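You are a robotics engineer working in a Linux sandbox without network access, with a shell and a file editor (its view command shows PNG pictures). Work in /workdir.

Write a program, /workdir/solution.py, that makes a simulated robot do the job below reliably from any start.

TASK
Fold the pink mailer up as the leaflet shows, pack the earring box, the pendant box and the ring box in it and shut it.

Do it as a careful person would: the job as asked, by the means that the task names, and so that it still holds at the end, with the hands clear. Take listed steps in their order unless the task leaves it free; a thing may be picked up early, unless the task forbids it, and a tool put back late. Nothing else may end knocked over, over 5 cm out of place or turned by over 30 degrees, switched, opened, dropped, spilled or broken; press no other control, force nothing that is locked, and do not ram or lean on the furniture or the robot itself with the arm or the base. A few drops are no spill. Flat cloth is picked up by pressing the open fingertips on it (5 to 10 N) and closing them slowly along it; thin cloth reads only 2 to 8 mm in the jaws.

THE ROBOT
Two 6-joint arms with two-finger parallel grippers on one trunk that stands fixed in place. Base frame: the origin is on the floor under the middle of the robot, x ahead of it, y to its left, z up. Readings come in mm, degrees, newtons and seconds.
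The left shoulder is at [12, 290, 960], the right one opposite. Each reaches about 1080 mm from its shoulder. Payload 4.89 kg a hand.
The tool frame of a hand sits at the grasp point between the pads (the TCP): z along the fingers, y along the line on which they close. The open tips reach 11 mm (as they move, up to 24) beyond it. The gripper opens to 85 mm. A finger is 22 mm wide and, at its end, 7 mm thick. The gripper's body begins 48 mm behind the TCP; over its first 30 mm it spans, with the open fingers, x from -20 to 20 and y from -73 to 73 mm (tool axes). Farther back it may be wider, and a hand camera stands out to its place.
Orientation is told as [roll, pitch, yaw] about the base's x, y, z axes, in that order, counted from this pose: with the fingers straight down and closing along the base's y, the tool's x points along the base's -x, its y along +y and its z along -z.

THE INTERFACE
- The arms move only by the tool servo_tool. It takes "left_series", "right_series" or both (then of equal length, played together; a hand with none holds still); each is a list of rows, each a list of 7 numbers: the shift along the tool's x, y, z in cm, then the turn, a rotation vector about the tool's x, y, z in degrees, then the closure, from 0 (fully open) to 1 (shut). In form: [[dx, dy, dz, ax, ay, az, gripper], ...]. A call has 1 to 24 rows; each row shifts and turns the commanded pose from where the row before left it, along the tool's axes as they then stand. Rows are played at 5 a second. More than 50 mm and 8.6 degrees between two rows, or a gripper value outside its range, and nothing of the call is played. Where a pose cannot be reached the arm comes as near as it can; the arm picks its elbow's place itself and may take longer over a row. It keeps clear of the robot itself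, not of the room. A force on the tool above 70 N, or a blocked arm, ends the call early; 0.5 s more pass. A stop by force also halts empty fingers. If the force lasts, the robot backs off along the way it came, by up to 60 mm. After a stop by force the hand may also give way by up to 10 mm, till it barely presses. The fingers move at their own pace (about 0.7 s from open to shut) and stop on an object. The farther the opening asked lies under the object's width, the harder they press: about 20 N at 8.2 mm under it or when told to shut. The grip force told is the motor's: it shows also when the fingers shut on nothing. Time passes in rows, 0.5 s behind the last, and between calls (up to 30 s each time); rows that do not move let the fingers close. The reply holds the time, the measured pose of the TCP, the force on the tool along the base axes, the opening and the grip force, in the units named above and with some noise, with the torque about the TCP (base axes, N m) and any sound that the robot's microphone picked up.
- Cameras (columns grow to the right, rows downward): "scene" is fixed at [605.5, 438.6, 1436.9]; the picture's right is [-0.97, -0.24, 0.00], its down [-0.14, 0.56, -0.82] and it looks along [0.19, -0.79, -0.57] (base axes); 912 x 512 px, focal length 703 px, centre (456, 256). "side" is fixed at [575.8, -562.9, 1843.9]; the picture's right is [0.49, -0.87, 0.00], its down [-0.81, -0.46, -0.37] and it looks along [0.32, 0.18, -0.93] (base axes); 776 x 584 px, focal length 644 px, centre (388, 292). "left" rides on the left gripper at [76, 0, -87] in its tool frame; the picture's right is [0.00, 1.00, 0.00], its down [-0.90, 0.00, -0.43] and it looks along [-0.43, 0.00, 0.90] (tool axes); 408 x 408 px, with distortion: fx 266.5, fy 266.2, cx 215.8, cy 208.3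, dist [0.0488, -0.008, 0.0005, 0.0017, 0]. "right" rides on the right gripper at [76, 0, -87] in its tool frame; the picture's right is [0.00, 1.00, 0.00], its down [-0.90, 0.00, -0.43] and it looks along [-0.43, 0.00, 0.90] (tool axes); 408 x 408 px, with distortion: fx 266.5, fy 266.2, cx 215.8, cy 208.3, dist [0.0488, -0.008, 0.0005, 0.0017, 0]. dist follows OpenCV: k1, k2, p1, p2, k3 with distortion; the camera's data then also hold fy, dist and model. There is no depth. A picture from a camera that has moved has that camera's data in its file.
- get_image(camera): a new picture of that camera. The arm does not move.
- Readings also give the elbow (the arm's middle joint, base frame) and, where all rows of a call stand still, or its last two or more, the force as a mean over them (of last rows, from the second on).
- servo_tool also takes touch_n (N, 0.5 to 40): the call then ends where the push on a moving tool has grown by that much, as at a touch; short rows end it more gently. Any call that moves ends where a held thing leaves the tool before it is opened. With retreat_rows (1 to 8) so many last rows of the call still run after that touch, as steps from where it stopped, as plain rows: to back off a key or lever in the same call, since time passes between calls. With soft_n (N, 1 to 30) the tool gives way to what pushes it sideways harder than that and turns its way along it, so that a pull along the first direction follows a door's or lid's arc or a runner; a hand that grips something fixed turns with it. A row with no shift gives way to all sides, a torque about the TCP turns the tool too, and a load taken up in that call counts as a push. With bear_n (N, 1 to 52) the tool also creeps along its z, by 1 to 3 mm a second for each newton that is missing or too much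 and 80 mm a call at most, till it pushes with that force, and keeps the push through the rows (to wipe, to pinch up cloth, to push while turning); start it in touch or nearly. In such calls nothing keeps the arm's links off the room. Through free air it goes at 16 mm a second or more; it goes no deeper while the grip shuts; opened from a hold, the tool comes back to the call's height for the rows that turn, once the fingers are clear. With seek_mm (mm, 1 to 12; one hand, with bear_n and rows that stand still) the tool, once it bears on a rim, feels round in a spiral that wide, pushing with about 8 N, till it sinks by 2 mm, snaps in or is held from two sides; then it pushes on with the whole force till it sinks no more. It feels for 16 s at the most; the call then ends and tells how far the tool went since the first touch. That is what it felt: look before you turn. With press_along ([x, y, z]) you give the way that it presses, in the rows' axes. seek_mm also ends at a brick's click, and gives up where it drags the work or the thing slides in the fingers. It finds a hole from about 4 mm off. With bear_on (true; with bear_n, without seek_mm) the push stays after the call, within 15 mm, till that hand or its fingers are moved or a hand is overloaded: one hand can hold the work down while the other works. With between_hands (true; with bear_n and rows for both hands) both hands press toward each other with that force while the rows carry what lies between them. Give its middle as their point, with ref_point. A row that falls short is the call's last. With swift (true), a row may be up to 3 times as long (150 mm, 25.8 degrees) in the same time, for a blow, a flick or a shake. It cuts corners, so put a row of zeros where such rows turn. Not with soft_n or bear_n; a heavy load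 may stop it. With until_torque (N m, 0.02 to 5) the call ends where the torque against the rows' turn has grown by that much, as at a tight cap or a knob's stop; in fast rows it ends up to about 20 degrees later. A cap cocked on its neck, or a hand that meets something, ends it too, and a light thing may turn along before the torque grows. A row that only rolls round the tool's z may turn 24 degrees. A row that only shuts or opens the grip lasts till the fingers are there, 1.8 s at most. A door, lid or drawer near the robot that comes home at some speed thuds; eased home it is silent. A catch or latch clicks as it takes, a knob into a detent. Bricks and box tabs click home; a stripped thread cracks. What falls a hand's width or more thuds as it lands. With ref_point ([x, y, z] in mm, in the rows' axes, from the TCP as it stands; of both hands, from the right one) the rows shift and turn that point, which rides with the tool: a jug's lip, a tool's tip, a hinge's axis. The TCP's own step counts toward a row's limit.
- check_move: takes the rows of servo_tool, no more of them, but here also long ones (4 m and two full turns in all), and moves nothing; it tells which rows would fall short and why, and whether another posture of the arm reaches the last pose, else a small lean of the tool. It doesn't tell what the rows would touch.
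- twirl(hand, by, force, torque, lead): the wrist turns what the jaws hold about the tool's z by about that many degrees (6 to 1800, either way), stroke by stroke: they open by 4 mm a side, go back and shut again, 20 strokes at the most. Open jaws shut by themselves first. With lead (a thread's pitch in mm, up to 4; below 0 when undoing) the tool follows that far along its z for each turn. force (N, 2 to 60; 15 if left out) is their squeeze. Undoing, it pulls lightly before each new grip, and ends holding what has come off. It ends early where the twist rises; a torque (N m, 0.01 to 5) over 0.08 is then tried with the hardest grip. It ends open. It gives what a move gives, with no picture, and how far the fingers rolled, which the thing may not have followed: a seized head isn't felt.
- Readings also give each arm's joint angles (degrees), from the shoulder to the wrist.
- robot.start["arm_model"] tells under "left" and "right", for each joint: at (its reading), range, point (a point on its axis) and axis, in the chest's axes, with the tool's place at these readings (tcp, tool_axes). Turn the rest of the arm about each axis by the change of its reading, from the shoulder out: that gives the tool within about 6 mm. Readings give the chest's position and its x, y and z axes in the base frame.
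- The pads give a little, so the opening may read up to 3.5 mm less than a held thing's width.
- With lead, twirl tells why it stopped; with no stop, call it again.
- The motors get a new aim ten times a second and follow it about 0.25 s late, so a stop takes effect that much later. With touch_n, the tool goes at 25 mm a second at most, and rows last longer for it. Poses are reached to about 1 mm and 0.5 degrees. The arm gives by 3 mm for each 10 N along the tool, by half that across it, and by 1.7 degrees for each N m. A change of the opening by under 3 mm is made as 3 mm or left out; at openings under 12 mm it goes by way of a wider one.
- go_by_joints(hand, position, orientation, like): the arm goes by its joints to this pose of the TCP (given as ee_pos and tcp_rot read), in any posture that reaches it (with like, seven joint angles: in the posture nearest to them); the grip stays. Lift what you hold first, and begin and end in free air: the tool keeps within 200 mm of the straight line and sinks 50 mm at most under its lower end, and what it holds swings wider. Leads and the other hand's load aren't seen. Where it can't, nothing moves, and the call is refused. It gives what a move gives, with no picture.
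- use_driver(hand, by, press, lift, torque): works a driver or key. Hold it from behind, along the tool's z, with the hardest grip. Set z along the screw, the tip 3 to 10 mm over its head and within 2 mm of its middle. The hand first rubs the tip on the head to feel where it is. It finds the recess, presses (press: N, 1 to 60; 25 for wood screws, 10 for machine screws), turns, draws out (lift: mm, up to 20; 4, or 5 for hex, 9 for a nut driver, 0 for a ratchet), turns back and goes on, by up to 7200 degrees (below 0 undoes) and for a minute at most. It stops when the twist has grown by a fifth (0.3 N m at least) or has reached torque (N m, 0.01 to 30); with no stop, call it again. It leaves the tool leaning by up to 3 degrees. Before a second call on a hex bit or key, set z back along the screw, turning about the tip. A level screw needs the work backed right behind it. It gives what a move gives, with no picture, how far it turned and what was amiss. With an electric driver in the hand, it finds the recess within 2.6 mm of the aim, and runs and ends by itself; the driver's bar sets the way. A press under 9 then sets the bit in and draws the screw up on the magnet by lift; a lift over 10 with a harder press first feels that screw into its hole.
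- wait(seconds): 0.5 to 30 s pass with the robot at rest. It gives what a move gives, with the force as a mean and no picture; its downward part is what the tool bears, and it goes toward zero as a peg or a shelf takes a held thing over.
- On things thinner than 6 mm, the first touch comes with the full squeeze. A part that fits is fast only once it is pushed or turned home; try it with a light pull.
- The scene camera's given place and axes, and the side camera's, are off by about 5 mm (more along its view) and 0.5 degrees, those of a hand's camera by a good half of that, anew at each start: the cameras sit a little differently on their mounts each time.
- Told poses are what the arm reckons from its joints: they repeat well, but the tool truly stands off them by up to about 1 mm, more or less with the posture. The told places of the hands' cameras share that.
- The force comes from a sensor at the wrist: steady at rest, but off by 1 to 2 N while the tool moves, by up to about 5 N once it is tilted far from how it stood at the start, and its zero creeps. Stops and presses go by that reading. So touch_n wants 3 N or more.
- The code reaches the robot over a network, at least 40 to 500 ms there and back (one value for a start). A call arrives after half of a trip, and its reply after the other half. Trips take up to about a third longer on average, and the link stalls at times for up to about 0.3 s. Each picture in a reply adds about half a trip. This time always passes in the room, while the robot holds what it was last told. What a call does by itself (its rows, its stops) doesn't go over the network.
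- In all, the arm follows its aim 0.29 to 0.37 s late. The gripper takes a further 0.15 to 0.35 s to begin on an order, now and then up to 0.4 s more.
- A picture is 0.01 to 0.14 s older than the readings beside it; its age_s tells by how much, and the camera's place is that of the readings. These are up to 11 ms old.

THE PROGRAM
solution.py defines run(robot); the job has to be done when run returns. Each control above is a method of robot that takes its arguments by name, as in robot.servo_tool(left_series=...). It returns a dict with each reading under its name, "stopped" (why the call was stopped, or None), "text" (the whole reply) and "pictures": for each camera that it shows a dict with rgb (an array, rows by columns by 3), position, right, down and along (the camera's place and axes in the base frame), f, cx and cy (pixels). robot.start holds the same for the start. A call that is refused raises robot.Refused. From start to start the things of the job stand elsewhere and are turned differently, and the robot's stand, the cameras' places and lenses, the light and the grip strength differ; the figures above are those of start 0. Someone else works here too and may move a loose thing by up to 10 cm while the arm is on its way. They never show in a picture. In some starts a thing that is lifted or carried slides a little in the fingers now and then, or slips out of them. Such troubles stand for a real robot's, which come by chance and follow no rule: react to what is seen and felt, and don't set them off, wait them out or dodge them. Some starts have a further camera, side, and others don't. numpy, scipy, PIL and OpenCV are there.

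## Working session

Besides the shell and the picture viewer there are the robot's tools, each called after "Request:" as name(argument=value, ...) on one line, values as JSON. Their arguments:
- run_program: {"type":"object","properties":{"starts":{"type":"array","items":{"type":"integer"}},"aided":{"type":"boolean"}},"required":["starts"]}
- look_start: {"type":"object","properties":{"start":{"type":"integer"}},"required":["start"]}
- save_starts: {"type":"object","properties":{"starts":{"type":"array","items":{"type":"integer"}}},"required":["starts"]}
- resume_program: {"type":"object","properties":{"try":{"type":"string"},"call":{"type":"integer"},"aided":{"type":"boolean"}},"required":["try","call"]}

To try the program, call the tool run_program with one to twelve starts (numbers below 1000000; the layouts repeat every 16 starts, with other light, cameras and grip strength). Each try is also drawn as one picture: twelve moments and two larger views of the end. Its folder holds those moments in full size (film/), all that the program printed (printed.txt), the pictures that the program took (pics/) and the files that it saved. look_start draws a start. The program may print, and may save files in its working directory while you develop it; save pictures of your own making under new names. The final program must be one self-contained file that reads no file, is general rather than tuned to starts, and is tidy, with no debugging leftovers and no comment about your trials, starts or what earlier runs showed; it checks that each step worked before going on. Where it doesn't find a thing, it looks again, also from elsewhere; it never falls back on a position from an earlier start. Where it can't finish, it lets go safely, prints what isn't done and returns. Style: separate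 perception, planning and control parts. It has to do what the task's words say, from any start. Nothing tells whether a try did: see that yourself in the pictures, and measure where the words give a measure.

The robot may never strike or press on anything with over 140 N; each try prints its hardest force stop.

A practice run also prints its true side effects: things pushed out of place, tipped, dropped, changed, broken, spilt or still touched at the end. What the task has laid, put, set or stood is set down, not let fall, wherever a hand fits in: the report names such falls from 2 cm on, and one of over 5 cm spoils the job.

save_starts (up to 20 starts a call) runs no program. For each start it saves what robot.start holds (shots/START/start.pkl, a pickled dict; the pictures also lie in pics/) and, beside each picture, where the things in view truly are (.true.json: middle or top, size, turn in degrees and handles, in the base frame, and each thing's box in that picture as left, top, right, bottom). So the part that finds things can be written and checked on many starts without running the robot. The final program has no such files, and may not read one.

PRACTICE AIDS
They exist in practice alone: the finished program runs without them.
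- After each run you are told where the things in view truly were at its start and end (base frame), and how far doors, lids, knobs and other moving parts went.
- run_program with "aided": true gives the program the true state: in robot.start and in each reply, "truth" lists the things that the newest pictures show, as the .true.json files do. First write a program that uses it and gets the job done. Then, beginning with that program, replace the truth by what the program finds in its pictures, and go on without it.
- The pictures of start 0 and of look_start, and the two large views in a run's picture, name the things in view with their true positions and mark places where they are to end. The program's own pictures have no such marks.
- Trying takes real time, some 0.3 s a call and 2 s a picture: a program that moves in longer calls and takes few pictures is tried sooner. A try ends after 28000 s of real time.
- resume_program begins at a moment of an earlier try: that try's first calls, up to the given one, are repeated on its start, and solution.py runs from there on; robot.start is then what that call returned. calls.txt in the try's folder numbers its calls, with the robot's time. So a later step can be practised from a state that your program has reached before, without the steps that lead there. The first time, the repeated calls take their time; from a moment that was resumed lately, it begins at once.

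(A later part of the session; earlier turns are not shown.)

```bash
cd /workdir; cat parts/2_perception.py
```

```text
# =============================================================================
# Perception
# =============================================================================

Table = namedtuple("Table", "z edge")  # height of the top, x of the front edge


class Shot:
    """A white-balanced picture of the hand's camera, with the parts that the robot hides."""

    def __init__(self, picture, robot_spheres):
        self.told_place = np.array(picture["position"], float)
        self.told_axes = np.array([picture["right"], picture["down"], picture["along"]], float).T
        self.focal = np.array([picture["f"], picture.get("fy", picture["f"])], float)
        self.centre = np.array([picture["cx"], picture["cy"]], float)
        self.distortion = np.array(picture.get("dist", np.zeros(5)), float)
        self.mount(np.zeros(6))

        rgb = cv2.GaussianBlur(np.asarray(picture["rgb"], np.float32), (0, 0), 0.6)
        self.size = rgb.shape[1::-1]
        pixels = rgb[::3, ::3].reshape(-1, 3)
        low, high = np.percentile(pixels[:, 1], (88, 98))
        self.rgb = rgb / np.median(pixels[(pixels[:, 1] >= low) & (pixels[:, 1] <= high)], axis=0)
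        self.bright = self.rgb.max(axis=2)
        self.red = (self.rgb[..., 0] - self.rgb[..., 1]) / (self.bright + 0.03)
        self.blue = (self.rgb[..., 2] - self.rgb[..., 1]) / (self.bright + 0.03)
        self.open = self._open_view(robot_spheres)

        pink = np.minimum(self.red, 0.75 * self.red + 2 * self.blue) * (self.bright > 0.1)
        clearly = pink[(pink > 0.04) & (self.open > 0)]
        level = np.clip(np.median(clearly), 0.07, 0.22) if clearly.size else 0.2
        self.pink = np.clip(pink / level, 0, 1).astype(np.float32)

    def mount(self, error):
        """Corrects the camera's told place by a shift and a turn in its own axes."""
        self.place = self.told_place + self.told_axes @ error[:3]
        self.axes = self.told_axes @ rotation_matrix(error[3:])

    def _open_view(self, spheres):
        u, v = np.meshgrid(*(np.arange(1.5, size, 4) for size in self.size))
        rays = np.dstack([(u - self.centre[0]) / self.focal[0], (v - self.centre[1]) / self.focal[1], np.ones_like(u)])
        rays /= np.linalg.norm(rays, axis=2, keepdims=True)
        centres, radii = (spheres[:, :3] - self.place) @ self.axes, spheres[:, 3] + 2.5
        outside = np.linalg.norm(centres, axis=1) > radii + 12
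        centres, radii = centres[outside], radii[outside]
        along = rays @ centres.T
        hidden = ((along > 0) & ((centres ** 2).sum(axis=1) - along ** 2 < radii ** 2)).any(axis=2)
        view = cv2.resize((~hidden).astype(np.float32), self.size, interpolation=cv2.INTER_NEAREST)
        return cv2.erode(view, np.ones((7, 7)), borderType=cv2.BORDER_CONSTANT, borderValue=0)

    def project(self, points):
        local = (np.asarray(points) - self.place) @ self.axes
        flat = np.clip(local[..., :2] / np.maximum(local[..., 2:], 1.0), -1.5, 1.5)
        x, y = flat[..., 0], flat[..., 1]
        k1, k2, p1, p2, k3 = self.distortion
        r2 = x * x + y * y
        radial = 1 + r2 * (k1 + r2 * (k2 + r2 * k3))
        return self.centre + self.focal * np.stack([x * radial + 2 * p1 * x * y + p2 * (r2 + 2 * x * x),
                                                    y * radial + 2 * p2 * x * y + p1 * (r2 + 2 * y * y)], axis=-1)


def sample(image, pixels):
    """The image's values at pixel places of any shape; 0 outside it."""
    flat = np.asarray(pixels, np.float32).reshape(-1, 2)
    padded = np.resize(flat, (-(-len(flat) // 256) * 256 or 256, 2)).reshape(-1, 256, 2)
    values = cv2.remap(image, padded, None, cv2.INTER_LINEAR)
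    return values.reshape(-1, *image.shape[2:])[:len(flat)].reshape(np.shape(pixels)[:-1] + image.shape[2:])


class Plan:
    """A level grid over the table, rows along x and columns along y."""

    def __init__(self, z, cell, xs=(420, 1240), ys=(-1000, 150)):
        self.cell, self.origin = cell, np.array([xs[0], ys[0]], float)
        x, y = np.meshgrid(np.arange(*xs, cell), np.arange(*ys, cell), indexing="ij")
        self.points = np.dstack([x, y, np.full(x.shape, z)]).astype(float)

    def of(self, shot, image):
        """A shot's image laid on the grid, and where the shot covers the grid."""
        pixels = shot.project(self.points)
        return sample(image, pixels), sample(shot.open, pixels) > 0.9

    def at(self, image, points):
        return sample(image, ((np.asarray(points)[..., :2] - self.origin) / self.cell)[..., ::-1])


# ---- the mailer

def rim_samples(outline):
    """Points along an outline, and the outward direction at each."""
    corners = np.array(outline, float)
    after = np.roll(corners, -1, axis=0)
    sense = np.sign((corners[:, 0] * after[:, 1] - corners[:, 1] * after[:, 0]).sum())
    points, normals = [], []
    for a, b in zip(corners, after):
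        count = max(1, round(np.linalg.norm(b - a) / 4))
        points += [a + (b - a) * (i + 0.5) / count for i in range(count)]
        normals += [sense * unit([b[1] - a[1], a[0] - b[0]])] * count
    return np.array(points), np.array(normals)


RIMS = {name: rim_samples(panel.outline) for name, panel in PANELS.items()}
HINGES = [name for name, panel in PANELS.items() if panel.parent]


def facing_points(card, name, shot, points):
    """Points of a panel's outline in the base frame, on the face that the camera sees."""
    R, t = card.placed(name)
    face = THICKNESS if (shot.place - t) @ R[:, 2] > HINGE_Z else 0.0
    return np.c_[points, np.full(len(points), face)] @ R.T + t


def silhouette(card, shot):
    mask = np.zeros((2 * shot.size[1], 2 * shot.size[0]), np.uint8)
    for name, panel in PANELS.items():
        faces = [facing_points(card, name, shot, panel.outline)]
        if panel.parent:
            root = [p for p in panel.outline if abs(np.dot(np.subtract(p, panel.hinge), panel.outward)) < 0.01]
            faces.append(np.array([card.point(part, *p, z) for part in (name, panel.parent)
                                   for p in root for z in (0, THICKNESS)]))
        polygons = [np.round((2 * shot.project(face) + 0.5) * 16).astype(np.int32) for face in faces]
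        for polygon in polygons[:1] + [cv2.convexHull(fold) for fold in polygons[1:]]:
            cv2.fillPoly(mask, [polygon], 1, shift=4)
    return cv2.resize(mask.astype(np.float32), shot.size, interpolation=cv2.INTER_AREA)


def outline_points(card, shot):
    """Points of the card that make its outline in a shot: places, panels, pixels and outward pixel directions."""
    points, owners, tangents, outs = [], [], [], []
    for name, (rim, normals) in RIMS.items():
        R = card.placed(name)[0]
        points.append(facing_points(card, name, shot, rim))
        tangents.append(normals[:, ::-1] * [-1, 1] @ R[:, :2].T)
        outs.append(normals @ R[:, :2].T)
        owners += [name] * len(rim)
    points, tangents, outs = np.vstack(points), np.vstack(tangents), np.vstack(outs)
    pixels = shot.project(points)
    normals = (shot.project(points + tangents) - pixels)[:, ::-1] * [-1, 1]
    normals *= np.sign((normals * (shot.project(points + outs) - pixels)).sum(axis=1, keepdims=True))
    length = np.linalg.norm(normals, axis=1)
    normals /= np.maximum(length, 1e-6)[:, None]
    across = pixels[:, None] + normals[:, None] * np.array([-3, -1.3, 1.3, 3])[:, None]
    mask = sample(silhouette(card, shot), across)
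    keep = (mask[:, :2].min(axis=1) > 0.7) & (mask[:, 2:].max(axis=1) < 0.3) & (length > 0.15) \
        & (sample(shot.open, across).min(axis=1) > 0.9)
    return points[keep], np.array(owners)[keep], pixels[keep], normals[keep]


def pink_edges(shot, pixels, normals, reach):
    """How far out along each normal the pink ends, and how clearly."""
    offsets = np.arange(-reach - 2, reach + 2.1, 0.5)
    profile = sample(shot.pink, pixels[:, None] + normals[:, None] * offsets[:, None])
    count = len(offsets) - 8
    step = sum(profile[:, i:i + count] - profile[:, 8 - i:8 - i + count] for i in range(1, 4)) / 3
    offsets = offsets[4:-4]
    best = np.clip(np.argmax(step * (1 - 0.5 * (offsets / reach) ** 2), axis=1), 1, count - 2)
    before, peak, after = (step[np.arange(len(best)), best + i] for i in (-1, 0, 1))
    return offsets[best] + 0.5 * np.clip((before - after) / np.minimum(2 * (before + after - 2 * peak), -1e-6), -1, 1), peak


def moves_with(name, hinge):
    return name is not None and (name == hinge or moves_with(PANELS[name].parent, hinge))


CARRIED = {hinge: [name for name in PANELS if moves_with(name, hinge)] for hinge in HINGES}


def outline_equations(card, shot, reach):
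    """Misfits of the outline in pixels, their clearness, and their change with each unknown.

    The unknowns: x, y, z, yaw, the hinge angles, the mount's six errors, and the outline's swell.
    """
    points, owners, pixels, normals = outline_points(card, shot)
    misfit, clearness = pink_edges(shot, pixels, normals, reach)
    slope = np.stack([((shot.project(points + 0.1 * axis) - pixels) * normals).sum(axis=1) / 0.1
                      for axis in np.eye(3)], axis=1)

    def turning(axis, pivot):
        return (slope * np.cross(axis, points - pivot)).sum(axis=1) * math.radians(1)

    columns = [*slope.T, turning(UP, card.frame.o)]
    for name in HINGES:
        parent, hinge, outward, _ = PANELS[name]
        axis = card.placed(parent)[0] @ [outward[1], -outward[0], 0]
        columns.append(turning(axis, card.point(parent, *hinge)) * np.isin(owners, CARRIED[name]))
    columns += [-slope @ axis for axis in shot.axes.T] + [-turning(axis, shot.place) for axis in shot.axes.T]
    return misfit, clearness, np.stack(columns + [np.ones(len(points))], axis=1)


def fit_outline(shots, card, mount, spreads, calibrating=False):
    """Fits the card, and when calibrating its height and the camera's mount, to the pink outlines.

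    Gives the card, the mount and the share of the outline that fits.
    """
    start = np.r_[card.frame.o, card.frame.yaw, [card.angle(name) for name in HINGES], mount, 0.0]
    spread = np.r_[100, 100, spreads.get("z", 1e-3), 100, [spreads[name] for name in HINGES],
                   np.array([4, 4, 4, 0.4, 0.4, 0.4]) * (1 if calibrating else 1e-4), 0.4]
    values, share = start.copy(), 0.0
    for reach in (14, 14, 9, 9, 5, 5, 3, 3, 3):
        parts = [outline_equations(card, shot, reach) for shot in shots]
        misfit, clearness, J = (np.concatenate(part) for part in zip(*parts))
        if len(misfit) < 25:
            return card, mount, 0.0
        misfit, step = misfit - values[-1], np.zeros(len(values))
        for scale in (0.5 * reach, 0.3 * reach, 0.2 * reach):
            weight = (clearness > 0.3) / (1 + ((misfit - J @ step) / scale) ** 2) ** 2 / (0.3 * reach) ** 2
            step = np.linalg.solve((J.T * weight) @ J + np.diag(spread ** -2.0),
                                   (J.T * weight) @ misfit + (start - values) / spread ** 2)
        values += step
        card, mount = Card(Frame(*values[:4]), zip(HINGES, values[4:-7])), values[-7:-1]
        for shot in shots:
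            shot.mount(mount)
        share = float(np.mean((clearness > 0.3) & (abs(misfit - J @ step) < 1.3)))
    return card, mount, share


def agreement(card, shots):
    """Pink pixels that the card covers, less the others that it covers."""
    return sum(float((silhouette(card, shot) * (2 * shot.pink - 1) * shot.open).sum()) for shot in shots)


def search_card(shots, card, yaws):
    """The frame, among all places and the given yaws, at which the card covers the pink best."""
    plan = Plan(card.frame.o[2] + THICKNESS, 5.0)
    layers = [plan.of(shot, shot.pink) for shot in shots]
    pink = sum((2 * image - 1) * seen for image, seen in layers) / np.maximum(1, sum(seen for _, seen in layers))
    half = 52
    pink = np.pad(pink, half).astype(np.float32)
    best = (-np.inf, card.frame)
    for yaw in yaws:
        turned = card.moved(Frame(*card.frame.o, yaw))
        stamp = np.zeros((2 * half + 1, 2 * half + 1), np.float32)
        for name, panel in PANELS.items():
            corners = np.array([turned.point(name, *p) for p in panel.outline])
            rays = corners - shots[0].place
            shadow = shots[0].place + rays * (plan.points[0, 0, 2] - shots[0].place[2]) / rays[:, 2:]
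            cells = (shadow - card.frame.o)[:, 1::-1] / plan.cell + half
            cv2.fillPoly(stamp, [np.round(cells * 16).astype(np.int32)], 1.0, shift=4)
        _, score, _, (column, row) = cv2.minMaxLoc(cv2.matchTemplate(pink, stamp, cv2.TM_CCORR))
        if score > best[0]:
            best = (score, Frame(*plan.points[row, column, :2], card.frame.o[2], yaw))
    return card.moved(best[1])


# ---- the small boxes

def box_colours(shot, name):
    """Where a shot shows the colour that marks the box, and where the colour of its top."""
    if name == "pendant box":
        mark = top = (shot.red < -0.12) & (shot.blue < -0.09) & (shot.blue < 0.45 * shot.red)
    elif name == "ring box":
        mark = top = (shot.blue > 0.2) & (shot.red < -0.03) & (shot.blue > -1.3 * shot.red)
    else:
        top = (abs(shot.red) < 0.07) & (shot.blue < 0.09) & (shot.blue > -0.2) & (shot.bright > 0.62)
        mark = (shot.red > 0.15) & (shot.blue > -0.07) & (shot.bright > 0.4)
    return tuple((mask & (shot.bright > 0.15)).astype(np.float32) for mask in (mark, top))


def placed_points(poses, z, points):
    """Points of a box for each of the poses (x, y, yaw)."""
    c, s = np.cos(np.radians(poses[:, 2:])), np.sin(np.radians(poses[:, 2:]))
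    x, y, height = np.transpose(points)
    return np.dstack([poses[:, :1] + c * x - s * y, poses[:, 1:2] + s * x + c * y, z + height + 0 * c])


def box_scores(shot, name, poses, z, colours, width):
    """How well the box's top, at each pose, has the right colour and a sharp rim all round."""
    half_x, half_y, height = np.array(BOXES[name]) * [0.5, 0.5, 1]
    rim, normals = rim_samples([(-half_x, -half_y), (half_x, -half_y), (half_x, half_y), (-half_x, half_y)])
    inner, outer, band = (shot.project(placed_points(poses, z, np.c_[rim + normals * d, np.full(len(rim), height)]))
                          for d in (-width, width, -3.5))
    inside, seen = sample(shot.rgb, inner), sample(shot.open, outer)
    if name == "earring box":
        step = (inside - sample(shot.rgb, outer))[..., 1]
    else:
        step = np.linalg.norm(inside - sample(shot.rgb, outer), axis=2)
    edge = np.tanh(step / 0.25) * seen
    return edge.mean(axis=1) * (0.2 + 0.8 * sample(colours[1], band).mean(axis=1))


def fit_box(shot, name, middle, z):
    """The best pose of the box near a place, and its score."""
    colours = box_colours(shot, name)
    pixel = np.linalg.norm(np.r_[middle, z] - shot.place) / shot.focal[0]
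    best, score = np.array([*middle, 0.0]), 0.0
    for shift, spin, width in ((np.arange(-12, 13, 3), np.arange(0, 180, 7.5), 2.2),
                               (np.arange(-3, 3.1, 1), np.arange(-6, 6.1, 2), 1.4),
                               (np.arange(-1, 1.1, 0.25), np.arange(-2, 2.1, 0.5), 1.0)):
        poses = best + np.array(np.meshgrid(shift, shift, spin)).reshape(3, -1).T
        scores = box_scores(shot, name, poses, z, colours, max(width, 1.1 * pixel))
        best, score = poses[scores.argmax()], float(scores.max())
    return Frame(*best[:2], z, best[2]), score


def search_box(shot, name, z):
    """Tries the box on every patch of its marking colour; gives the best pose and its score."""
    size = BOXES[name]
    plan = Plan(z + size[2], 2.0)
    mark, seen = plan.of(shot, box_colours(shot, name)[0])
    span = 7 if name == "earring box" else int(min(size[:2]) / plan.cell)
    cover = cv2.GaussianBlur(cv2.blur(mark * seen, (span, span)), (0, 0), span / 5)
    if name == "earring box":
        top = plan.of(shot, box_colours(shot, name)[1])[0]
        around = (cv2.blur(top, (19, 19)) * 19 ** 2 - cv2.blur(top, (11, 11)) * 11 ** 2) / (19 ** 2 - 11 ** 2)
        cover *= around > 0.6
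    found = (None, 0.0)
    for _ in range(4):
        _, peak, _, (column, row) = cv2.minMaxLoc(cover)
        if peak < 0.2:
            break
        cv2.circle(cover, (column, row), 15, 0, -1)
        found = max(found, fit_box(shot, name, plan.points[row, column, :2], z), key=lambda fit: fit[1])
    return found


# ---- the table

def front_edge(shots, z):
    """Where the bright table top begins, seen from the robot."""
    plan = Plan(z, 1.0, xs=(400, 850), ys=(-800, -200))
    rises = np.zeros(len(plan.points) - 6)
    for shot in shots:
        light, seen = plan.of(shot, np.clip(shot.rgb.min(axis=2), 0.5, 0.9))
        rises += ((light[6:] - light[:-6]) * (seen[6:] & seen[:-6])).sum(axis=1)
    near_top = np.flatnonzero(rises > 0.9 * rises.max())
    return float(plan.points[3:, 0, 0][near_top].mean())


def clutter_map(shot, boxes, name):
    """A plan round the named box, and how much each of its cells is taken by other things."""
    x, y, z = boxes[name].o
    plan = Plan(z, 2.0, xs=(x - 200, x + 200), ys=(y - 200, y + 200))
    plain = (abs(shot.red) < 0.08) & (abs(shot.blue) < 0.1)
    blank = (shot.pink > 0.6) & (shot.red < 0.33) & (shot.bright > 0.6)
    taken = np.where(blank | (plain & (shot.bright > 0.45)), 0.0, np.where(plain, 0.3, 1.0))
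    taken, seen = plan.of(shot, taken.astype(np.float32))
    taken[~seen] = 0.3

    def under(points, which):
        return (abs(boxes[which].local(points)[..., :2]) < np.array(BOXES[which][:2]) / 2 + 2).all(axis=2)

    lifted = plan.points + (shot.place - plan.points) * BOXES[name][2] / (shot.place[2] - z)
    taken[under(lifted, name) | under(plan.points, name)] = 0.0
    for other in boxes.keys() - {name}:
        taken[under(plan.points, other)] = 1.0
    return plan, taken


class Eyes:
    """Finds the things in shots of the right hand's camera, whose mount it calibrates on the flat blank."""

    FITS = 0.62

    def __init__(self):
        self.mount = np.zeros(6)

    def shot(self, picture, robot_spheres):
        shot = Shot(picture, robot_spheres)
        shot.mount(self.mount)
        return shot

    def find_blank(self, shots, z):
        """The flat blank anywhere on a table of about this height, or None."""
        spreads = dict.fromkeys(HINGES, 0.3)
        card = search_card(shots, Card(Frame(800, -400, z, 0)), range(0, 360, 4))
        card, _, share = fit_outline(shots, card, self.mount, {**spreads, "z": 30})
        return card if share > 0.4 else None

    def calibrate(self, shots, card):
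        """Calibrates on shots of the flat blank from several sides; gives the blank, or None."""
        card, mount, share = fit_outline(shots, card, self.mount, dict.fromkeys(HINGES, 0.3), calibrating=True)
        if share > 0.8:
            self.mount = mount
        for shot in shots:
            shot.mount(self.mount)
        return card if share > 0.8 else None

    def fit_card(self, shots, guess, doubtful=()):
        """The mailer, near the guess or elsewhere, with the doubtful hinges at any angle; or None."""
        spreads = {name: 20 if name in doubtful else 0.5 if guess.angle(name) in (0, LOCKED.get(name)) else 3
                   for name in HINGES}
        card, _, share = fit_outline(shots, guess, self.mount, spreads)
        if share < 0.8:
            flat = all(abs(angle) < 10 for angle in guess.angles.values())
            yaws = guess.frame.yaw + (np.arange(0, 360, 4) if flat else np.arange(-60, 61, 4))
            found = search_card(shots, search_card(shots, guess, yaws), yaws)
            card, _, share = max((card, None, share), fit_outline(shots, found, self.mount, spreads), key=lambda fit: fit[2])
        changed = {}
        for name in doubtful:
            scores = {angle: agreement(card.folded({name: angle}), shots) for angle in range(0, 91, 10)}
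            angle = max(scores, key=scores.get)
            if scores[angle] > agreement(card, shots) + 60:
                changed[name] = angle
        if changed:
            card, _, share = fit_outline(shots, card.folded(changed), self.mount, spreads)
        self.share = share
        if share < self.FITS:
            return None
        return guess.moved(card.frame).folded({name: card.angle(name) for name in doubtful})

    def find_box(self, shots, name, z):
        """A box standing at height z, or None."""
        box, score = max((search_box(shot, name, z) for shot in shots), key=lambda fit: fit[1])
        self.score = score
        return box if score > 0.45 else None
```

```bash
cd /workdir; cat parts/3_control.py; cat parts/dev.py; cat build.py; cat ed.py; cat parts/6_exp.py
```

```text
# =============================================================================
# Control
# =============================================================================

ROWS_PER_CALL = 24
COMPLIANCE = np.array([0.15, 0.15, 0.3])  # mm per newton along the tool's axes
FINGERS_DOWN = np.diag([-1.0, 1.0, -1.0])


class Slipped(Trouble):
    """What the hand held has left it."""


class Link:
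    """The robot, with its latest readings."""

    def __init__(self, robot):
        self.robot = robot
        self.readings = robot.start
        self.sounds = []

    def servo(self, side, rows, **options):
        try:
            self.readings = self.robot.servo_tool(**{f"{side}_series": rows}, **options)
        except self.robot.Refused as refusal:
            raise Trouble(f"a move was refused: {refusal}")
        self.sounds.append(str(self.readings.get("heard") or ""))
        return self.readings

    def picture(self, camera):
        return self.robot.get_image(camera=camera)["pictures"][camera]


def rows_between(start, poses, step, turn_step):
    """The poses, with more put in so that no row is longer than the steps."""
    fine = []
    for pose in poses:
        shift, spin = pose.p - start.p, rotation_vector(start.R.T @ pose.R)
        count = max(1, math.ceil(max(np.linalg.norm(shift) / step, np.linalg.norm(spin) / turn_step) - 1e-6))
        fine += [Pose(start.p + shift * i / count, start.R @ rotation_matrix(spin * i / count), pose.w)
                 for i in range(1, count + 1)]
        start = pose
    return fine


def servo_row(a, b):
    closure = min(1.0, max(0.0, 1 - b.w / FULL_OPENING))
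    return [float(v) for v in (*(a.R.T @ (b.p - a.p) / 10), *rotation_vector(a.R.T @ b.R), closure)]


class Hand:
    """Moves one hand through poses of the base frame."""

    def __init__(self, link, side):
        self.link, self.side = link, side
        self.arm = Arm(link.robot.start, side)
        self.other = None
        self.aim = self.pose()
        self.tare = self.force()
        self.kept_height = None

    def reading(self, name):
        return np.array(self.link.readings[f"{self.side}_{name}"], float)

    def opening(self):
        return float(self.reading("opening"))

    def force(self):
        return self.reading("contact_force")

    def joints(self):
        return self.reading("joint angles")[self.arm.moving]

    def pose(self):
        R = Rotation.from_euler("xyz", self.reading("tcp_rot"), degrees=True).as_matrix() @ FINGERS_DOWN
        return Pose(self.reading("ee_pos"), R, min(self.opening(), FULL_OPENING))

    def spheres(self):
        return np.vstack([hand_spheres(self.pose()), self.arm.spheres(self.joints())])

    def resync(self):
        """Takes the robot's aim from the measured pose and the load that deflects it."""
        p, R, _ = self.pose()
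        load = self.force() - self.tare
        if np.linalg.norm(load) > 2:
            p = p - R @ (COMPLIANCE * (R.T @ load))
        self.aim = Pose(p, R, self.aim.w)

    def check(self, poses):
        """Refuses a way that is out of reach or that meets the other arm."""
        others, joints = self.other.spheres(), self.joints()
        before = sphere_gap(self.spheres(), others)
        for pose in poses:
            joints = self.arm.inverse(pose, joints)
            if joints is None:
                raise Trouble(f"the {self.side} hand cannot reach {pose.p.round()}")
            if sphere_gap(np.vstack([hand_spheres(pose), self.arm.spheres(joints)]), others) < min(0, before - 2):
                raise Trouble(f"the {self.side} hand would meet the other arm at {pose.p.round()}")

    def check_arrival(self, reply):
        """A row that falls short ends its call, and the aim stays where the arm got to."""
        if "short" in reply["text"]:
            print(reply["text"][:500])
            wanted = self.aim.p
            self.resync()
            if np.linalg.norm(self.aim.p - wanted) > 15:
                raise Trouble(f"the {self.side} hand fell short of {wanted.round()}")

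    def follow(self, poses, step=40.0, turn_step=8.0, holding=False, **options):
        """Goes through the poses; tells whether a touch ended the move."""
        todo = rows_between(self.aim, poses, step, turn_step)
        self.check(todo)
        while todo:
            part, todo = todo[:ROWS_PER_CALL], todo[ROWS_PER_CALL:]
            rows = [servo_row(a, b) for a, b in zip([self.aim] + part, part)]
            reply = self.link.servo(self.side, rows, **options)
            self.aim = part[-1]
            if not reply["stopped"]:
                self.check_arrival(reply)
                continue
            self.resync()
            self.other.restore()
            reason = str(reply["stopped"])
            if "as much as was asked" in reason:
                return True
            if "left the tool" not in reason:
                raise Trouble(f"the {self.side} hand was stopped: {reason}")
            if holding:
                raise Slipped(f"the {self.side} hand lost its hold")
            row = re.search(r"stopped in row (\d+)", reply["text"])
            todo = rows_between(self.aim, part[int(row.group(1)) - 1 if row else -1:] + todo, step, turn_step)
        return False

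    def go(self, pose, **options):
        return self.follow([pose], **options)

    def shift(self, shift, **options):
        return self.go(shifted(self.aim, shift), **options)

    def grip(self, w):
        self.go(self.aim._replace(w=w))
        return self.opening()

    def travel(self, pose, height):
        """Goes to a pose in free air, crossing at or above a height, and comes to rest."""
        start, goal = self.aim, self.arm.track([pose])
        if goal is None:
            raise Trouble(f"the {self.side} hand cannot reach {pose.p.round()}")
        a, b = (p + UP * max(0.0, height - p[2]) for p in (start.p, pose.p))
        joints, goal = self.joints(), goal[0]
        count = int(abs(goal - joints)[3:].max() / 40) + 1
        way = [start._replace(p=a)] if a[2] > start.p[2] else []
        way += [Pose(a + (b - a) * i / count, self.arm.forward(joints + (goal - joints) * i / count)[1], pose.w)
                for i in range(1, count)]
        self.follow(way + [pose._replace(p=b), pose, pose])
        self.tare = self.force()
        self.resync()

    def feel_down(self, pose, above=5.0, below=8.0, force=4.0):
        """Comes down on a surface expected at the pose; gives how much higher it lay, or None."""
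        if self.go(shifted(pose, UP * above), touch_n=4 * force) or \
                self.go(shifted(pose, -UP * below), touch_n=force):
            return self.aim.p[2] - pose.p[2]
        return None

    def bear_down(self, force):
        """Presses straight down and keeps pressing while the other hand works."""
        down = [float(v) for v in self.aim.R.T @ -UP]
        self.follow([self.aim] * 4, bear_n=force, bear_on=True, press_along=down)
        self.resync()

    def keep_height(self, height):
        """Holds the TCP at a measured height against a springy load."""
        self.kept_height = None
        for _ in range(5):
            error = height - self.pose().p[2]
            if abs(error) < 0.5:
                break
            self.follow([shifted(self.aim, UP * error)] * 4)
        self.kept_height = height

    def restore(self):
        """A stop of either hand takes the preload off both; this puts it back."""
        if self.kept_height is not None:
            self.resync()
            self.keep_height(self.kept_height)

    def lift_off(self, shift):
        """Ends a press and moves clear."""
        self.kept_height = None
        self.resync()
        self.shift(shift)
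        self.tare = self.force()
        self.resync()

    def best_roll(self, poses):
        """The poses, or the same with the tool rolled half a turn, whichever suits the wrist."""
        choices = []
        for option in (poses, [rolled(pose, 180) for pose in poses]):
            course = self.arm.track(option)
            if course is not None:
                choices.append((abs(course[:, -1]).max(), option))
        if not choices:
            raise Trouble(f"the {self.side} hand cannot follow the way from {poses[0].p.round()}")
        return min(choices, key=lambda choice: choice[0])[1]



# ---------------------------------------------------------------- development only
import pickle, os, sys, traceback, time
np.set_printoptions(suppress=True, precision=1, linewidth=160)
CALLS = [0]; TRUTH = {}; REC = []
def short(n): return ''.join(w[0] for w in n.split()) if ' ' in n else n
def things(r):
    t = r.get('truth', []); return t['things'] if isinstance(t, dict) else t
def true_card(T, prev=None):
    m = T['pink mailer']; A = dict(prev.angles) if prev else {}
    fr = Frame(m['centre'][0], m['centre'][1], 740, m['yaw'])
    for k, x in T.items():
        if 'now' in x and k.startswith('pink mailer '):
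            A[k[12:].replace('lid wing', 'wing').replace('tuck ', '')] = x['now']
    for k, x in T.items():
        if k.endswith(' ear') and k.startswith('pink mailer'):
            w = k.split()[3] + ' wall'; sg = 1 if 'back' in k else -1; a = np.array(x['axis']) * (1 if 'left' in k else -1) * sg
            if 'pink mailer ' + w not in T: A[w] = math.degrees(math.atan2(a[2], sg * a @ fr.ey))
    return Card(fr, A)
def describe(T, est=None, doubtful=()):
    if 'pink mailer' not in T: return ''
    c = true_card(T); m = T['pink mailer']
    s = f"{c.frame.o[:2]} {m['yaw']} t{m['tilt']} "
    if est: s += f"err {c.frame.local(est.frame.o)[:2]} {wrap(est.frame.yaw - c.frame.yaw):.1f} "
    s += ' '.join(f'{short(k)}={v:.0f}' + (f'({est.angle(k):.0f})' if est and (k in doubtful or abs(est.angle(k) - v) > 4) else '') for k, v in sorted(c.angles.items())
                  if k in doubtful or (est and abs(est.angle(k) - v) > 4) or (not QUIET and abs(v) > 1.5))
    for n in BOXES:
        if est and n in T and np.abs(c.frame.local(T[n]['centre'])[:2]).max() < 100: s += f" | {n[:4]} {c.frame.local(T[n]['centre'])[:2].round()} {wrap(T[n]['yaw'] - m['yaw'], 90):.0f}{' t%d' % T[n]['tilt'] if T[n]['tilt'] else ''}"
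    return s
class Counting:
    def __init__(s, r): s.r = r; s.start = r.start; s.Refused = r.Refused
    def servo_tool(s, **k):
        CALLS[0] += 1; r = s.r.servo_tool(**k); h = 'left' if 'left_series' in k else 'right'; f = np.array(r[h + '_contact_force'])
        if VERBOSE or (r['stopped'] and 'as much' not in str(r['stopped'])) or r.get('heard') or np.linalg.norm(f) > 45:
            print(' ', CALLS[0], h[0], np.array(r[h + '_ee_pos']), 'F', f, 'o', r[h + '_opening'], str(r['stopped'] or '')[:70], r.get('heard') or '')
        return r
    def get_image(s, **k):
        CALLS[0] += 1; r = s.r.get_image(**k); TRUTH.clear(); TRUTH.update({x['name']: x for x in things(r)}); return r
def dump_card(c): return c and (c.frame.o, c.frame.yaw, dict(c.angles))
class DevEyes(Eyes):
    def shot(s, pic, spheres):
        x = Eyes.shot(s, pic, spheres); x.rec = dict(pic=pic, spheres=spheres, mount=s.mount, truth=dict(TRUTH), call=CALLS[0], line=[f.name for f in traceback.extract_stack()[-7:-1]]); REC.append(x.rec); return x
    def calibrate(s, shots, card):
        c = Eyes.calibrate(s, shots, card); print(CALLS[0], 'calib z %.1f' % card.frame.o[2], s.mount[:3], np.round(s.mount[3:], 2).tolist(), describe(TRUTH, c)); return c
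    def fit_card(s, shots, guess, doubtful=()):
        c = Eyes.fit_card(s, shots, guess, doubtful); shots[-1].rec.update(guess=dump_card(guess), doubtful=doubtful, n=len(shots), card=dump_card(c))
        print(CALLS[0], 'card %.2f' % s.share, describe(TRUTH, c, doubtful) if TRUTH else c and (c.frame.o[:2], round(c.frame.yaw, 1), {k: round(c.angle(k)) for k in doubtful}))
        if AIDED and 'pink mailer' in TRUTH:
            t = true_card(TRUTH, guess); return Card(t.frame, {**guess.angles, **{k: t.angle(k) for k in doubtful}})
        return c
    def find_box(s, shots, name, z, *a):
        b = Eyes.find_box(s, shots, name, z, *a); shots[-1].rec.update(box=name); x = next((h.rec['truth'][name] for h in shots[::-1] if name in h.rec['truth']), None)
        e = b and x and (b.o[:2] - x['centre'][:2], round(wrap(b.yaw - x['yaw'], 90), 1))
        if (b or x and JOB[0].card is None) and (VERBOSE or not b or s.score < 0.6 or (e and (np.linalg.norm(e[0]) > 2.5 or abs(e[1]) > 2))): print(CALLS[0], name[:4], '%.2f' % s.score, b and b.o[:2], e, x and x['tilt'])
        return b
def peek(s):
    s.link.picture(PEEK); m = TRUTH.get('pink mailer'); c = m and true_card(TRUTH)
    print(CALLS[0], 'pk', m and (*m['centre'], m['yaw'], m['tilt']), m and ' '.join(f'{short(k)}={c.angles[k]:.0f}' for k in PEEKAT if k in c.angles),
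          *[f'| {h.side[0]} {s.card.frame.local(h.pose().p)} F{h.force() - h.tare} o{h.opening()}' for h in (s.left, s.right) if np.linalg.norm(h.pose().p - s.card.frame.o) < 220])
    if CALLS[0] > STOP: raise Trouble('stop')
Job.peek = peek
def run(robot):
    robot = Counting(robot); first = 0
    if RESUME:
        st = pickle.load(open(RESUME, 'rb')); robot.start = {**st['start'], **robot.start}
    job = Job(robot); job.eyes = DevEyes(); JOB.append(job)
    if RESUME:
        first, CALLS[0] = FIRST or st['i'], st['calls']; job.table = Table(*st['table']); job.clear = st['clear']
        job.card = st['card'] and Card(Frame(*st['card'][0], st['card'][1]), st['card'][2]); job.boxes = {n: Frame(*o, y) for n, (o, y) in st['boxes'].items()}
        job.eyes.__dict__.update(st['eyes']); job.spots = {n: Frame(*o, y) for n, (o, y) in st.get('spots', st['boxes']).items()}
        for h, a in zip((job.left, job.right), st['aims']): h.aim = Pose(*a)
    try:
        for i, (name, step) in enumerate(job.steps()):
            if i < first: continue
            pickle.dump(dict(i=i, calls=CALLS[0], table=tuple(job.table), clear=job.clear, card=dump_card(job.card), eyes=job.eyes.__dict__,
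                             boxes={n: (b.o, b.yaw) for n, b in job.boxes.items()}, spots={n: (b.o, b.yaw) for n, b in job.spots.items()}, aims=[tuple(h.aim) for h in (job.left, job.right)], start={k: v for k, v in robot.start.items() if k not in ('pictures', 'truth')}), open(f'state{i}.pkl', 'wb'))
            if i > LAST: break
            print('==', i, name, 'call', CALLS[0], job.table.edge if i == 1 else ''); step()
    except Trouble as e:
        print(CALLS[0], 'TROUBLE', e, [f.name for f in traceback.extract_tb(e.__traceback__)][1:])
    except Exception:
        print(CALLS[0], traceback.format_exc()[-900:])
    pickle.dump(REC, open('rec.pkl', 'wb'))
_follow = Hand.follow
def follow(s, poses, *a, **k):
    r = _follow(s, poses, *a, **k); e = s.pose().p - s.aim.p; l = s.force() - s.tare
    if np.linalg.norm(e) > 3 + 0.35 * np.linalg.norm(l) and 'bear_n' not in k: print(CALLS[0], 'OFF', s.side, s.aim.p, e, l, s.joints(), re.sub(r'\n(left|right|chest|t)[_: ].*', '', s.link.readings['text'])[:300])
    return r
Hand.follow = follow
def peek_after(cls, name):
    f = getattr(cls, name)
    def g(s, *a, **k):
        r = f(s, *a, **k); JOB[0].peek(); return r
    setattr(cls, name, g)
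JOB = []
for c, n in PEEKS: peek_after(globals()[c], n)
import sys,glob
# build.py final | build.py KEY=VALUE ...
src=''.join(open(f).read() for f in sorted(glob.glob('/workdir/parts/[0-9]_*.py')))
if sys.argv[1:]!=['final']:
    cfg=dict(AIDED=False,VERBOSE=False,RESUME=None,LAST=99,PEEK='side',PEEKS=(),PEEKAT=('lid','flap'),QUIET=True,FIRST=0,STOP=9999)
    for a in sys.argv[1:]:
        k,v=a.split('=',1)
        if k=='RESUME':
            r,i=v.split(':'); cfg[k]=glob.glob(f'/workdir/runs/{r}*/state{i}.pkl')[0]
            import pickle; print(cfg[k].split('/')[3],'call',pickle.load(open(cfg[k],'rb'))['calls'])
        else: cfg[k]=eval(v)
    src+='\n'+''.join(f'{k} = {v!r}\n' for k,v in cfg.items())+open('/workdir/parts/dev.py').read()
compile(src,'s','exec'); open('/workdir/solution.py','w').write(src); print(len(src.split('\n')),'lines')
def sub(f,a,b):
    f='/workdir/parts/'+f; s=open(f).read(); assert s.count(a)==1,(f,a,s.count(a)); open(f,'w').write(s.replace(a,b))
def between(f,a,b,new):
    f='/workdir/parts/'+f; s=open(f).read(); assert s.count(a)==1,(f,a,s.count(a)); i=s.index(a); j=s.index(b,i+1) if b else len(s); open(f,'w').write(s[:i]+new+s[j:])
B,P,C,L,J,D='1_base.py','2_perception.py','3_control.py','4_planning.py','5_job.py','dev.py'

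def _exp(self):
    hand, frame, k = self.left, self.card.frame, -1
    self.right.resync(); self.left.resync(); self.right.tare = np.zeros(3); self.left.aim = self.left.aim._replace(w=0)
    self.peek(); self.link.picture("right")
    way = roll_way(frame, k)
    self.travel(hand, shifted(way[0], frame.vector(40 * k, 0, 110)))
    hand.follow([shifted(way[0], frame.vector(40 * k, 0)), way[0]]); self.peek()
    for w in way[1:]:
        hand.follow([w], step=12, turn_step=5); self.peek()
    hand.follow([side_pose(frame, k, -1.5, 13, 0, 14)] * 3); self.peek()
    hand.follow([side_pose(frame, k, -1.5, 14.5, 0, 9.7)._replace(w=0)] * 4); self.peek(); self.link.picture("right")
Job.roll_sides = _exp
```

```bash
cd /workdir; cat parts/4_planning.py
```

```text
# =============================================================================
# Planning
# =============================================================================

# A crease is pushed on from below, `along` its hinge and `radius` from it, round to `overfold`, by fingers
# that stand `skew` to it.  It then springs back to about `rest`, and has to stay over `least`.
Crease = namedtuple("Crease", "name along radius overfold skew rest least")
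# Where the mailer lies for a step: `inset` from the table's front edge, the base's y, and its yaw.
Station = namedtuple("Station", "inset y yaw")
# Where on the mailer the left hand pins it down, and how that hand stands.
Pin = namedtuple("Pin", "x y azimuth camera_below")

# for each edge of the blank: the stations that let it overhang, the pin and the creases
CREASING = (
    ((Station(93, -295, 180),), Pin(-45, -30, -70, True),
     (Crease("right front ear", -70, 33, 170, -10, 88, 65), Crease("right back ear", 70, 33, 170, 15, 88, 65),
      Crease("right outer wall", 0, 85, 93, -22, 44, 28))),
    ((Station(203, -350, 90),), Pin(45, 115, -70, True),
     (Crease("flap", -25, 31, 135, 10, 70, 50),)),
    ((Station(61, -385, 25), Station(78, -385, 15), Station(93, -385, 5)), Pin(30, 30, -75, True),
     (Crease("left front ear", -70, 33, 170, 17, 88, 65), Crease("left back ear", 70, 33, 170, -15, 88, 65),
      Crease("left outer wall", 0, 85, 93, 22, 44, 28))),
)
CREASING_TILT = 36.0
ASSEMBLY = Station(55, -335, -90)
TURNING_SPOT = Station(135, -410, None)
# end of the mailer: pin, the fingers' lean at the start and the end of the swing, angle at rest
WALL_RAISING = {1: (Pin(-20, -20, -50, True), -33, 45, 40), -1: (Pin(-5, 20, -90, False), -48, 38, 45)}
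SHOULDER = (12.0, -290.0)
WALL_TOP = 51.5
WALL_READS = 9.4  # the opening on a rolled side wall
# The boxes go into a row along the mailer's X.  The hand does not fit next to the side walls, so a box is set
# down at `entry`, gripped at `grip_height` and turned by `roll`, and is then nudged to its `slot`.  The last one
# is let go just above the floor, as there is no room for the fingers between its neighbours.
Packing = namedtuple("Packing", "name grip_height entry roll slot")
PACKING = (Packing("earring box", 6, 11, 0, 42.5), Packing("pendant box", 7, -33, 10, -48.5),
           Packing("ring box", 11, None, 0, None))
LAST_DROP = 10.5
ROW_REACH = 66.5  # the wings come down just beyond this
PACKING_LEAN = 27.0
PACKING_Y = 0.0
GRIP_SPARE = 14.0


def station_frame(table, station):
    return Frame(table.edge + station.inset, station.y, table.z, station.yaw)


def left_rest(table):
    return Pose(np.array([520.0, 220.0, table.z + 260]), leaning(-70, 0), 0.0)


def view(target, distance, azimuth=0.0, tilt=0.0, camera_below=True):
    """A pose from which the hand's camera sees the target clear of the fingers."""
    R = leaning(azimuth, tilt, camera_below)
    return Pose(np.asarray(target) - R[:, 2] * distance, R, FULL_OPENING)


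def table_views(z):
    """Views that cover the table before the right arm, first from high up and then from nearer."""
    rows = ((715, 340), (830, 240), (680, 240))
    return [view((x, y, z), distance) for i, (x, distance) in enumerate(rows) for y in (-640, -410, -180)[::(-1) ** i]]


def calibration_views(blank):
    middle = blank.frame(*BLANK_MIDDLE)
    return [view(middle, *way) for way in ((190, -75, 10), (290, 0, 0), (190, 80, 10), (300, 55, 32))]


def top_view(card):
    return view(card.frame(0, 20), 290)


def front_view(card):
    """A view of the open mailer's front wall, wings and flap."""
    return view(card.frame(0, 45, 55), 175, 0, 16)


def inside_view(card):
    return view(card.frame(0, 0, 20), 170, 0, 15)


def side_views(card):
    """Views of the mailer from its right, which leave room for the left hand."""
    return [view(card.frame(*BLANK_MIDDLE), *way) for way in ((300, 55, 32), (330, 85, 35), (380, 35, 30))]


def tip_against(point, normal, R):
    """The shut fingers, with their foremost corner along the normal on the plane through the point."""
    corners = np.array([[x, y, tip_reach(0)] for x in (-PAD_HALF_WIDTH, PAD_HALF_WIDTH)
                        for y in (-PAD_THICKNESS, PAD_THICKNESS)]) @ R.T
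    depth = corners @ normal
    weights = np.exp((depth - depth.max()) / 2)
    corner = weights @ corners / weights.sum()
    return Pose(point - corner - normal * (depth.max() - corner @ normal), R, 0.0)


def blank_route(start, goal, table, most_turn=180.0):
    """Frames that take the blank from start toward goal; wide turns are made where there is room."""
    change = wrap(goal.yaw - start.yaw)
    keys = [start]
    if abs(change) > 20:
        spot = np.array([table.edge + TURNING_SPOT.inset, TURNING_SPOT.y, table.z])
        made = float(np.clip(change, -most_turn, most_turn))
        for yaw in start.yaw + np.linspace(0, made, int(abs(made) / 10) + 2):
            keys.append(Frame(*(spot - turn(UP, yaw) @ [*BLANK_MIDDLE, 0]), yaw))
    if abs(change) <= most_turn:
        keys.append(Frame(*goal.o, start.yaw + change))
    return keys


def slide_ways(route, table):
    """Ways of the open fingertips, pressed on either side wall, that drag the flat blank along the route.

    The card lags behind the fingers, so they go and turn a little further.
    """
    ways = []
    for x in (-126, 126):
        start = route[0]
        way = [Pose(start(x, 0) + 1.05 * (frame(x, 0) - start(x, 0)) + UP * (THICKNESS + tip_reach(FULL_OPENING)),
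                    tool_axes(-UP, turn(UP, 1.25 * (frame.yaw - start.yaw)) @ start.ex), FULL_OPENING)
               for frame in route]
        room = min(pose.p[0] - 50 * abs(pose.R[0, 1]) for pose in way) - table.edge
        ways.append((room, way))
    return [way for room, way in sorted(ways, key=lambda option: -option[0]) if room > 20]


def carry_way(card, route):
    """The way of fingers that pinch the upright right back ear and take the blank along the route."""
    x, y, _ = card.frame.local(card.point("right back ear", 103, 70))
    return [Pose(frame(x, y, 36), tool_axes(-UP, frame.ey), 0.0) for frame in route]


def pin_pose(card, pin):
    return tip_against(card.frame(pin.x, pin.y, THICKNESS), -UP, leaning(pin.azimuth, 35, pin.camera_below))


def crease_way(card, crease):
    """Approach, push and retreat of the shut fingers that fold an overhanging panel up and over."""
    _, hinge, outward, _ = PANELS[crease.name]
    spot = np.array(hinge) + np.array(outward) * crease.radius + np.abs(outward[::-1]) * crease.along
    overhang = max(np.dot(point - spot, outward) for name in CARRIED[crease.name] for point in PANELS[name].outline)
    away = card.frame.vector(*outward)
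    R = leaning(math.degrees(math.atan2(-away[1], -away[0])) + crease.skew, CREASING_TILT)

    def pushing(angle, gap=0.0):
        folded = card.folded({crease.name: angle})
        return tip_against(folded.point(crease.name, *spot, -gap), folded.placed(crease.name)[0][:, 2], R)

    under = pushing(0, 1.4 * overhang + 7)
    beside = shifted(under, away * (overhang + 14))
    most = crease.overfold
    push = [pushing(angle) for angle in np.linspace(0, most, int(most / 12) + 2)]
    retreat = [pushing(angle, (most - angle) * 0.1) for angle in np.linspace(most, most / 2, 5)[1:]]
    retreat.append(shifted(pushing(most / 2, 24), -25 * R[:, 2]))
    return [shifted(beside, UP * 70), beside, under], push + push[-1:] * 2, retreat


def best_station(table, stations, pin, creases, left_arm, right_arm):
    """The station at which both arms work most at ease."""
    def strain(station):
        card = Card(station_frame(table, station))
        return max([left_arm.strain([pin_pose(card, pin)])]
                   + [right_arm.strain(crease_way(card, crease)[0]) for crease in creases])

    return min(stations, key=strain)


def wall_way(card, s):
    """The way of fingers that pinch a right ear and swing its wall up."""
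    _, first_lean, last_lean, _ = WALL_RAISING[s]
    wall, ear, upright = f"{ENDS[s]} wall", f"right {ENDS[s]} ear", 93.0
    way = []
    for angle in np.linspace(card.angle(wall), upright, 14):
        lean = first_lean + (last_lean - first_lean) * angle / upright
        fingers = card.frame.vector(0, s * sind(lean), -cosd(lean))
        spot = card.folded({wall: angle, ear: 90}).point(ear, 115.5, s * 81)
        way.append(Pose(spot - 7 * fingers, tool_axes(fingers, card.frame.ey), 0.0))
    return way


def ear_clamp(frame, back, front, press=0.0):
    """Fingertips on both right ears' edges, with the back and front wall at these angles."""
    corners = np.array([(3.5, 44.5), (30, 44.5), (46, 19.5), (46, 0)])
    rim = np.vstack([np.linspace(a, b, 60) for a, b in zip(corners, corners[1:])])

    def swung(points, angle):
        along, out = np.transpose(points)
        return 49 + along * cosd(angle) - out * sind(angle), HINGE_Z + along * sind(angle) + out * cosd(angle)

    def height(angle, pad):
        y, z = swung(rim, angle)
        return z[(y >= pad) & (y <= pad + PAD_THICKNESS)].max()

    y_back, y_front = swung((34.3, 37.8), back)[0], swung((34.3, 37.8), front)[0]
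    w, middle = float(np.clip(y_back + y_front - PAD_THICKNESS, 14, FULL_OPENING)), (y_back - y_front) / 2
    z = min(height(back, w / 2 + middle), height(front, w / 2 - middle))
    return Pose(frame(80.5, middle, z - press + tip_reach(w)), tool_axes(-UP, frame.ex), w)


def side_pose(frame, k, inward, height, tilt, w, y=5.0, lean=25.0):
    """Fingers astride a side wall, told by the outer pad's tip from the wall's foot."""
    across = -k * frame.ex * cosd(tilt) + UP * sind(tilt)
    fingers = (-k * frame.ex * sind(tilt) - UP * cosd(tilt)) * cosd(lean) + frame.ey * sind(lean)
    tip = frame(k * (83 - inward), y, HINGE_Z + height)
    return Pose(tip + across * w / 2 - fingers * tip_reach(w), tool_axes(fingers, -frame.ey), w)


def roll_way(frame, k):
    """One finger stands the outer wall up while the other turns the inner wall over and down."""
    steps = ((-104, 16, 45, 40), (-75, 38, 45, 40), (-45, 48, 45, 40), (-20, 45, 45, 40), (-3, 40, 45, 40),
             (-2, 39, 22, 40), (-2, 38, 0, 40), (-2, 27, 0, 36), (-2, 11, 0, 27))
    return [side_pose(frame, k, *step) for step in steps]


def wall_top_pose(frame, k):
    return tip_against(frame(k * 77, 0, WALL_TOP), -UP, side_pose(frame, k, 0, 0, 0, 0, lean=20).R)


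def wing_pose(frame, k, angle):
    """Shut fingers from the side, on the back of a wing of the upright lid."""
    skew = np.interp(angle, (90, 170), (0, 22))
    R = tool_axes(frame.vector(-k * cosd(skew) * sind(65), sind(skew) * sind(65), -cosd(65)), UP)
    along, normal = frame.vector(k * cosd(angle), -sind(angle)), frame.vector(-k * sind(angle), -cosd(angle))
    spot = frame(k * 72.3, 50.5, 101.5) + along * 29 - normal * HINGE_Z
    p = tip_against(spot, normal, R).p
    return Pose(np.r_[p[:2], spot[2] - tip_reach(0) * R[2, 2]], R, 0.0)


def wing_way(frame, k, overfold):
    """Approach, push and retreat of the shut fingers that fold a wing."""
    start = shifted(wing_pose(frame, k, 0), 10 * frame.ey)
    approach = [shifted(start, frame.vector(50 * k, 0, 40)), shifted(start, frame.vector(40 * k, 0)), start]
    push = [wing_pose(frame, k, angle) for angle in (*range(10, 191, 10), *[overfold] * 5)]
    retreat = [wing_pose(frame, k, angle) for angle in range(170, 69, -20)]
    return approach, push, retreat + [shifted(retreat[-1], frame.vector(60 * k, 0, 30))]


def lid_pose(frame, lid, flap, lean, w=None, reach=27.0):
    """One fingertip on the lid and one on the flap, or, with an opening given, on the lid alone."""
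    ridge = np.array([50.5 - 94.5 * sind(lid), 49.5 + 94.5 * cosd(lid)])
    down_lid, fingers = np.array([sind(lid), -cosd(lid)]), np.array([sind(lean), -cosd(lean)])
    across = np.array([cosd(lean), sind(lean)])
    on_lid = ridge + HINGE_Z * np.array([cosd(lid), sind(lid)])
    if w is None:
        both = lid + flap
        on_flap = ridge + reach * np.array([-sind(both), cosd(both)]) + HINGE_Z * np.array([cosd(both), sind(both)])
        on_lid = on_lid + down_lid * ((on_flap - on_lid) @ fingers) / (down_lid @ fingers)
        w = float((on_lid - on_flap) @ across)
    else:
        on_lid = on_lid + down_lid * reach
    p = on_lid - across * w / 2 - fingers * tip_reach(w)
    return Pose(frame(0, *p), tool_axes(frame.vector(0, *fingers), frame.ex), w)


def lid_way(frame, lid):
    """The fingers astride the flap's crease bring the lid down from an angle and squeeze the flap in behind
    the front wall.  Then the hand stands up, and its rear finger presses the lid home."""
    steps = ((4, 76, 0), (20, 78, 0), (30, 82, 0), (38, 92, 0), (45, 101, 6), (52, 106, 15), (60, 106, 23),
             (66, 106, 29), (73, 105, 32))
    tuck = [lid_pose(frame, *step) for step in ((lid, 68, max(0, lid - 56)), *steps) if step[0] >= lid]
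    w = tuck[-1].w
    press = [lid_pose(frame, angle, 90, lean, w, 26) for angle, lean in ((77, 18), (81, 4), (86, 0), (91, 0), (96, 0))]
    return tuck + press if lid < 64 else press


def box_grip(box, size, lean, height, quarter=0):
    """Open fingers round a box, leaning toward its Y (turned by quarters), their lowest corner at a height."""
    frame, width = Frame(*box.o, box.yaw + 90 * quarter), size[quarter % 2]
    R = tool_axes(frame.vector(0, sind(lean), -cosd(lean)), -frame.ey)
    tip = frame(0, 0.25 * (size[2] - height) * sind(lean), height + PAD_HALF_WIDTH * sind(lean))
    return Pose(tip - R[:, 2] * tip_reach(width), R, width + GRIP_SPARE)


def like_yaws(box, size, yaw):
    """The box's frame, told with the turn nearest to the yaw among those that look the same."""
    return Frame(*box.o, yaw + wrap(box.yaw - yaw, 90 if size[0] == size[1] else 180))


def parking_spots(table, blank):
    """Places for the small boxes that are clear of the blank, now and while it is worked on."""
    rim = np.array([blank.frame(*point) for points, _ in RIMS.values() for point in points])
    spots = [Frame(table.edge + inset, y, table.z, ASSEMBLY.yaw)
             for y in (-745, -660, -830) for inset in (55, 140, 225)]
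    return [spot for spot in spots if np.linalg.norm(rim - spot.o, axis=1).min() > 55
            and np.linalg.norm(spot.o[:2] - SHOULDER) < 930]


def parking_moves(box, size, spot, clutter):
    """Pairs of a grip and a set-down, those first that keep the hand best clear of other things."""
    plan, taken = clutter
    goal = like_yaws(spot, size, box.yaw)
    ring = np.array([[cosd(angle), sind(angle)] for angle in range(0, 360, 45)])
    moves = []
    for quarter in range(4):
        for lean in (0, 18, 32):
            for roll in (0, 180):
                grip, drop = (rolled(box_grip(frame, size, lean, 4, quarter), roll) for frame in (box, goal))
                spheres = hand_spheres(grip)
                under = plan.at(taken, spheres[:, None, :2] + spheres[:, None, 3:] * ring).mean(axis=1)
                lowness = np.interp(spheres[:, 2] - spheres[:, 3] - box.o[2], (20, 30, 70, 85), (1, 0.4, 0.2, 0))
                twist = 2 + grip.R[0, 0] + drop.R[0, 0]
                moves.append(((under * lowness * spheres[:, 3]).sum() + 0.1 * lean + 0.5 * twist, grip, drop))
    return [move[1:] for move in sorted(moves, key=lambda move: move[0])]


def packing_way(frame, packing, x, drop):
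    """The way of the shut fingers from beside the mailer to over a box's place, and the pose at that place."""
    size = BOXES[packing.name]

    def holding(*place):
        return box_grip(Frame(*frame(*place), frame.yaw), size, PACKING_LEAN, packing.grip_height)._replace(w=0)

    level, heel = holding(x, PACKING_Y, THICKNESS + drop), frame(x + size[0] / 2, 0, THICKNESS)
    R = turn(frame.ey, packing.roll)
    goal = Pose(heel + R @ (level.p - heel), R @ level.R, 0.0)
    way = [holding(170, -20, 32), holding(150, -20, 60), holding(x, -20, 60), holding(x, -6, 58)]
    return way + [shifted(goal, frame.vector(0, -4, 35)), shifted(goal, UP * 26)], goal


def packing_axes(frame):
    return tool_axes(frame.vector(0, sind(PACKING_LEAN), -cosd(PACKING_LEAN)), -frame.ey)


def nudge_pose(frame, size, x, y, k):
    """Shut fingers at the upper rim of a box whose middle is at (x, y), on the side away from k."""
    R = packing_axes(frame)
    corner = frame(x - k * (size[0] / 2 + PAD_THICKNESS), y - 2, THICKNESS + size[2] - 4.5)
    return Pose(corner - R @ [PAD_HALF_WIDTH, 0, tip_reach(0)], R, 0.0)


def closing_up_pose(frame, x, y, w):
    """Open fingertips on the tops of the two outer boxes, either side of the middle one at (x, y)."""
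    right, left = (BOXES[packing.name][2] for packing in PACKING[:2])
    R = turn(frame.ey, math.degrees((left - right) / 65)) @ packing_axes(frame)
    return Pose(frame(x, y - 2, THICKNESS + (left + right) / 2) - R @ [PAD_HALF_WIDTH, 0, tip_reach(w)], R, w)
```

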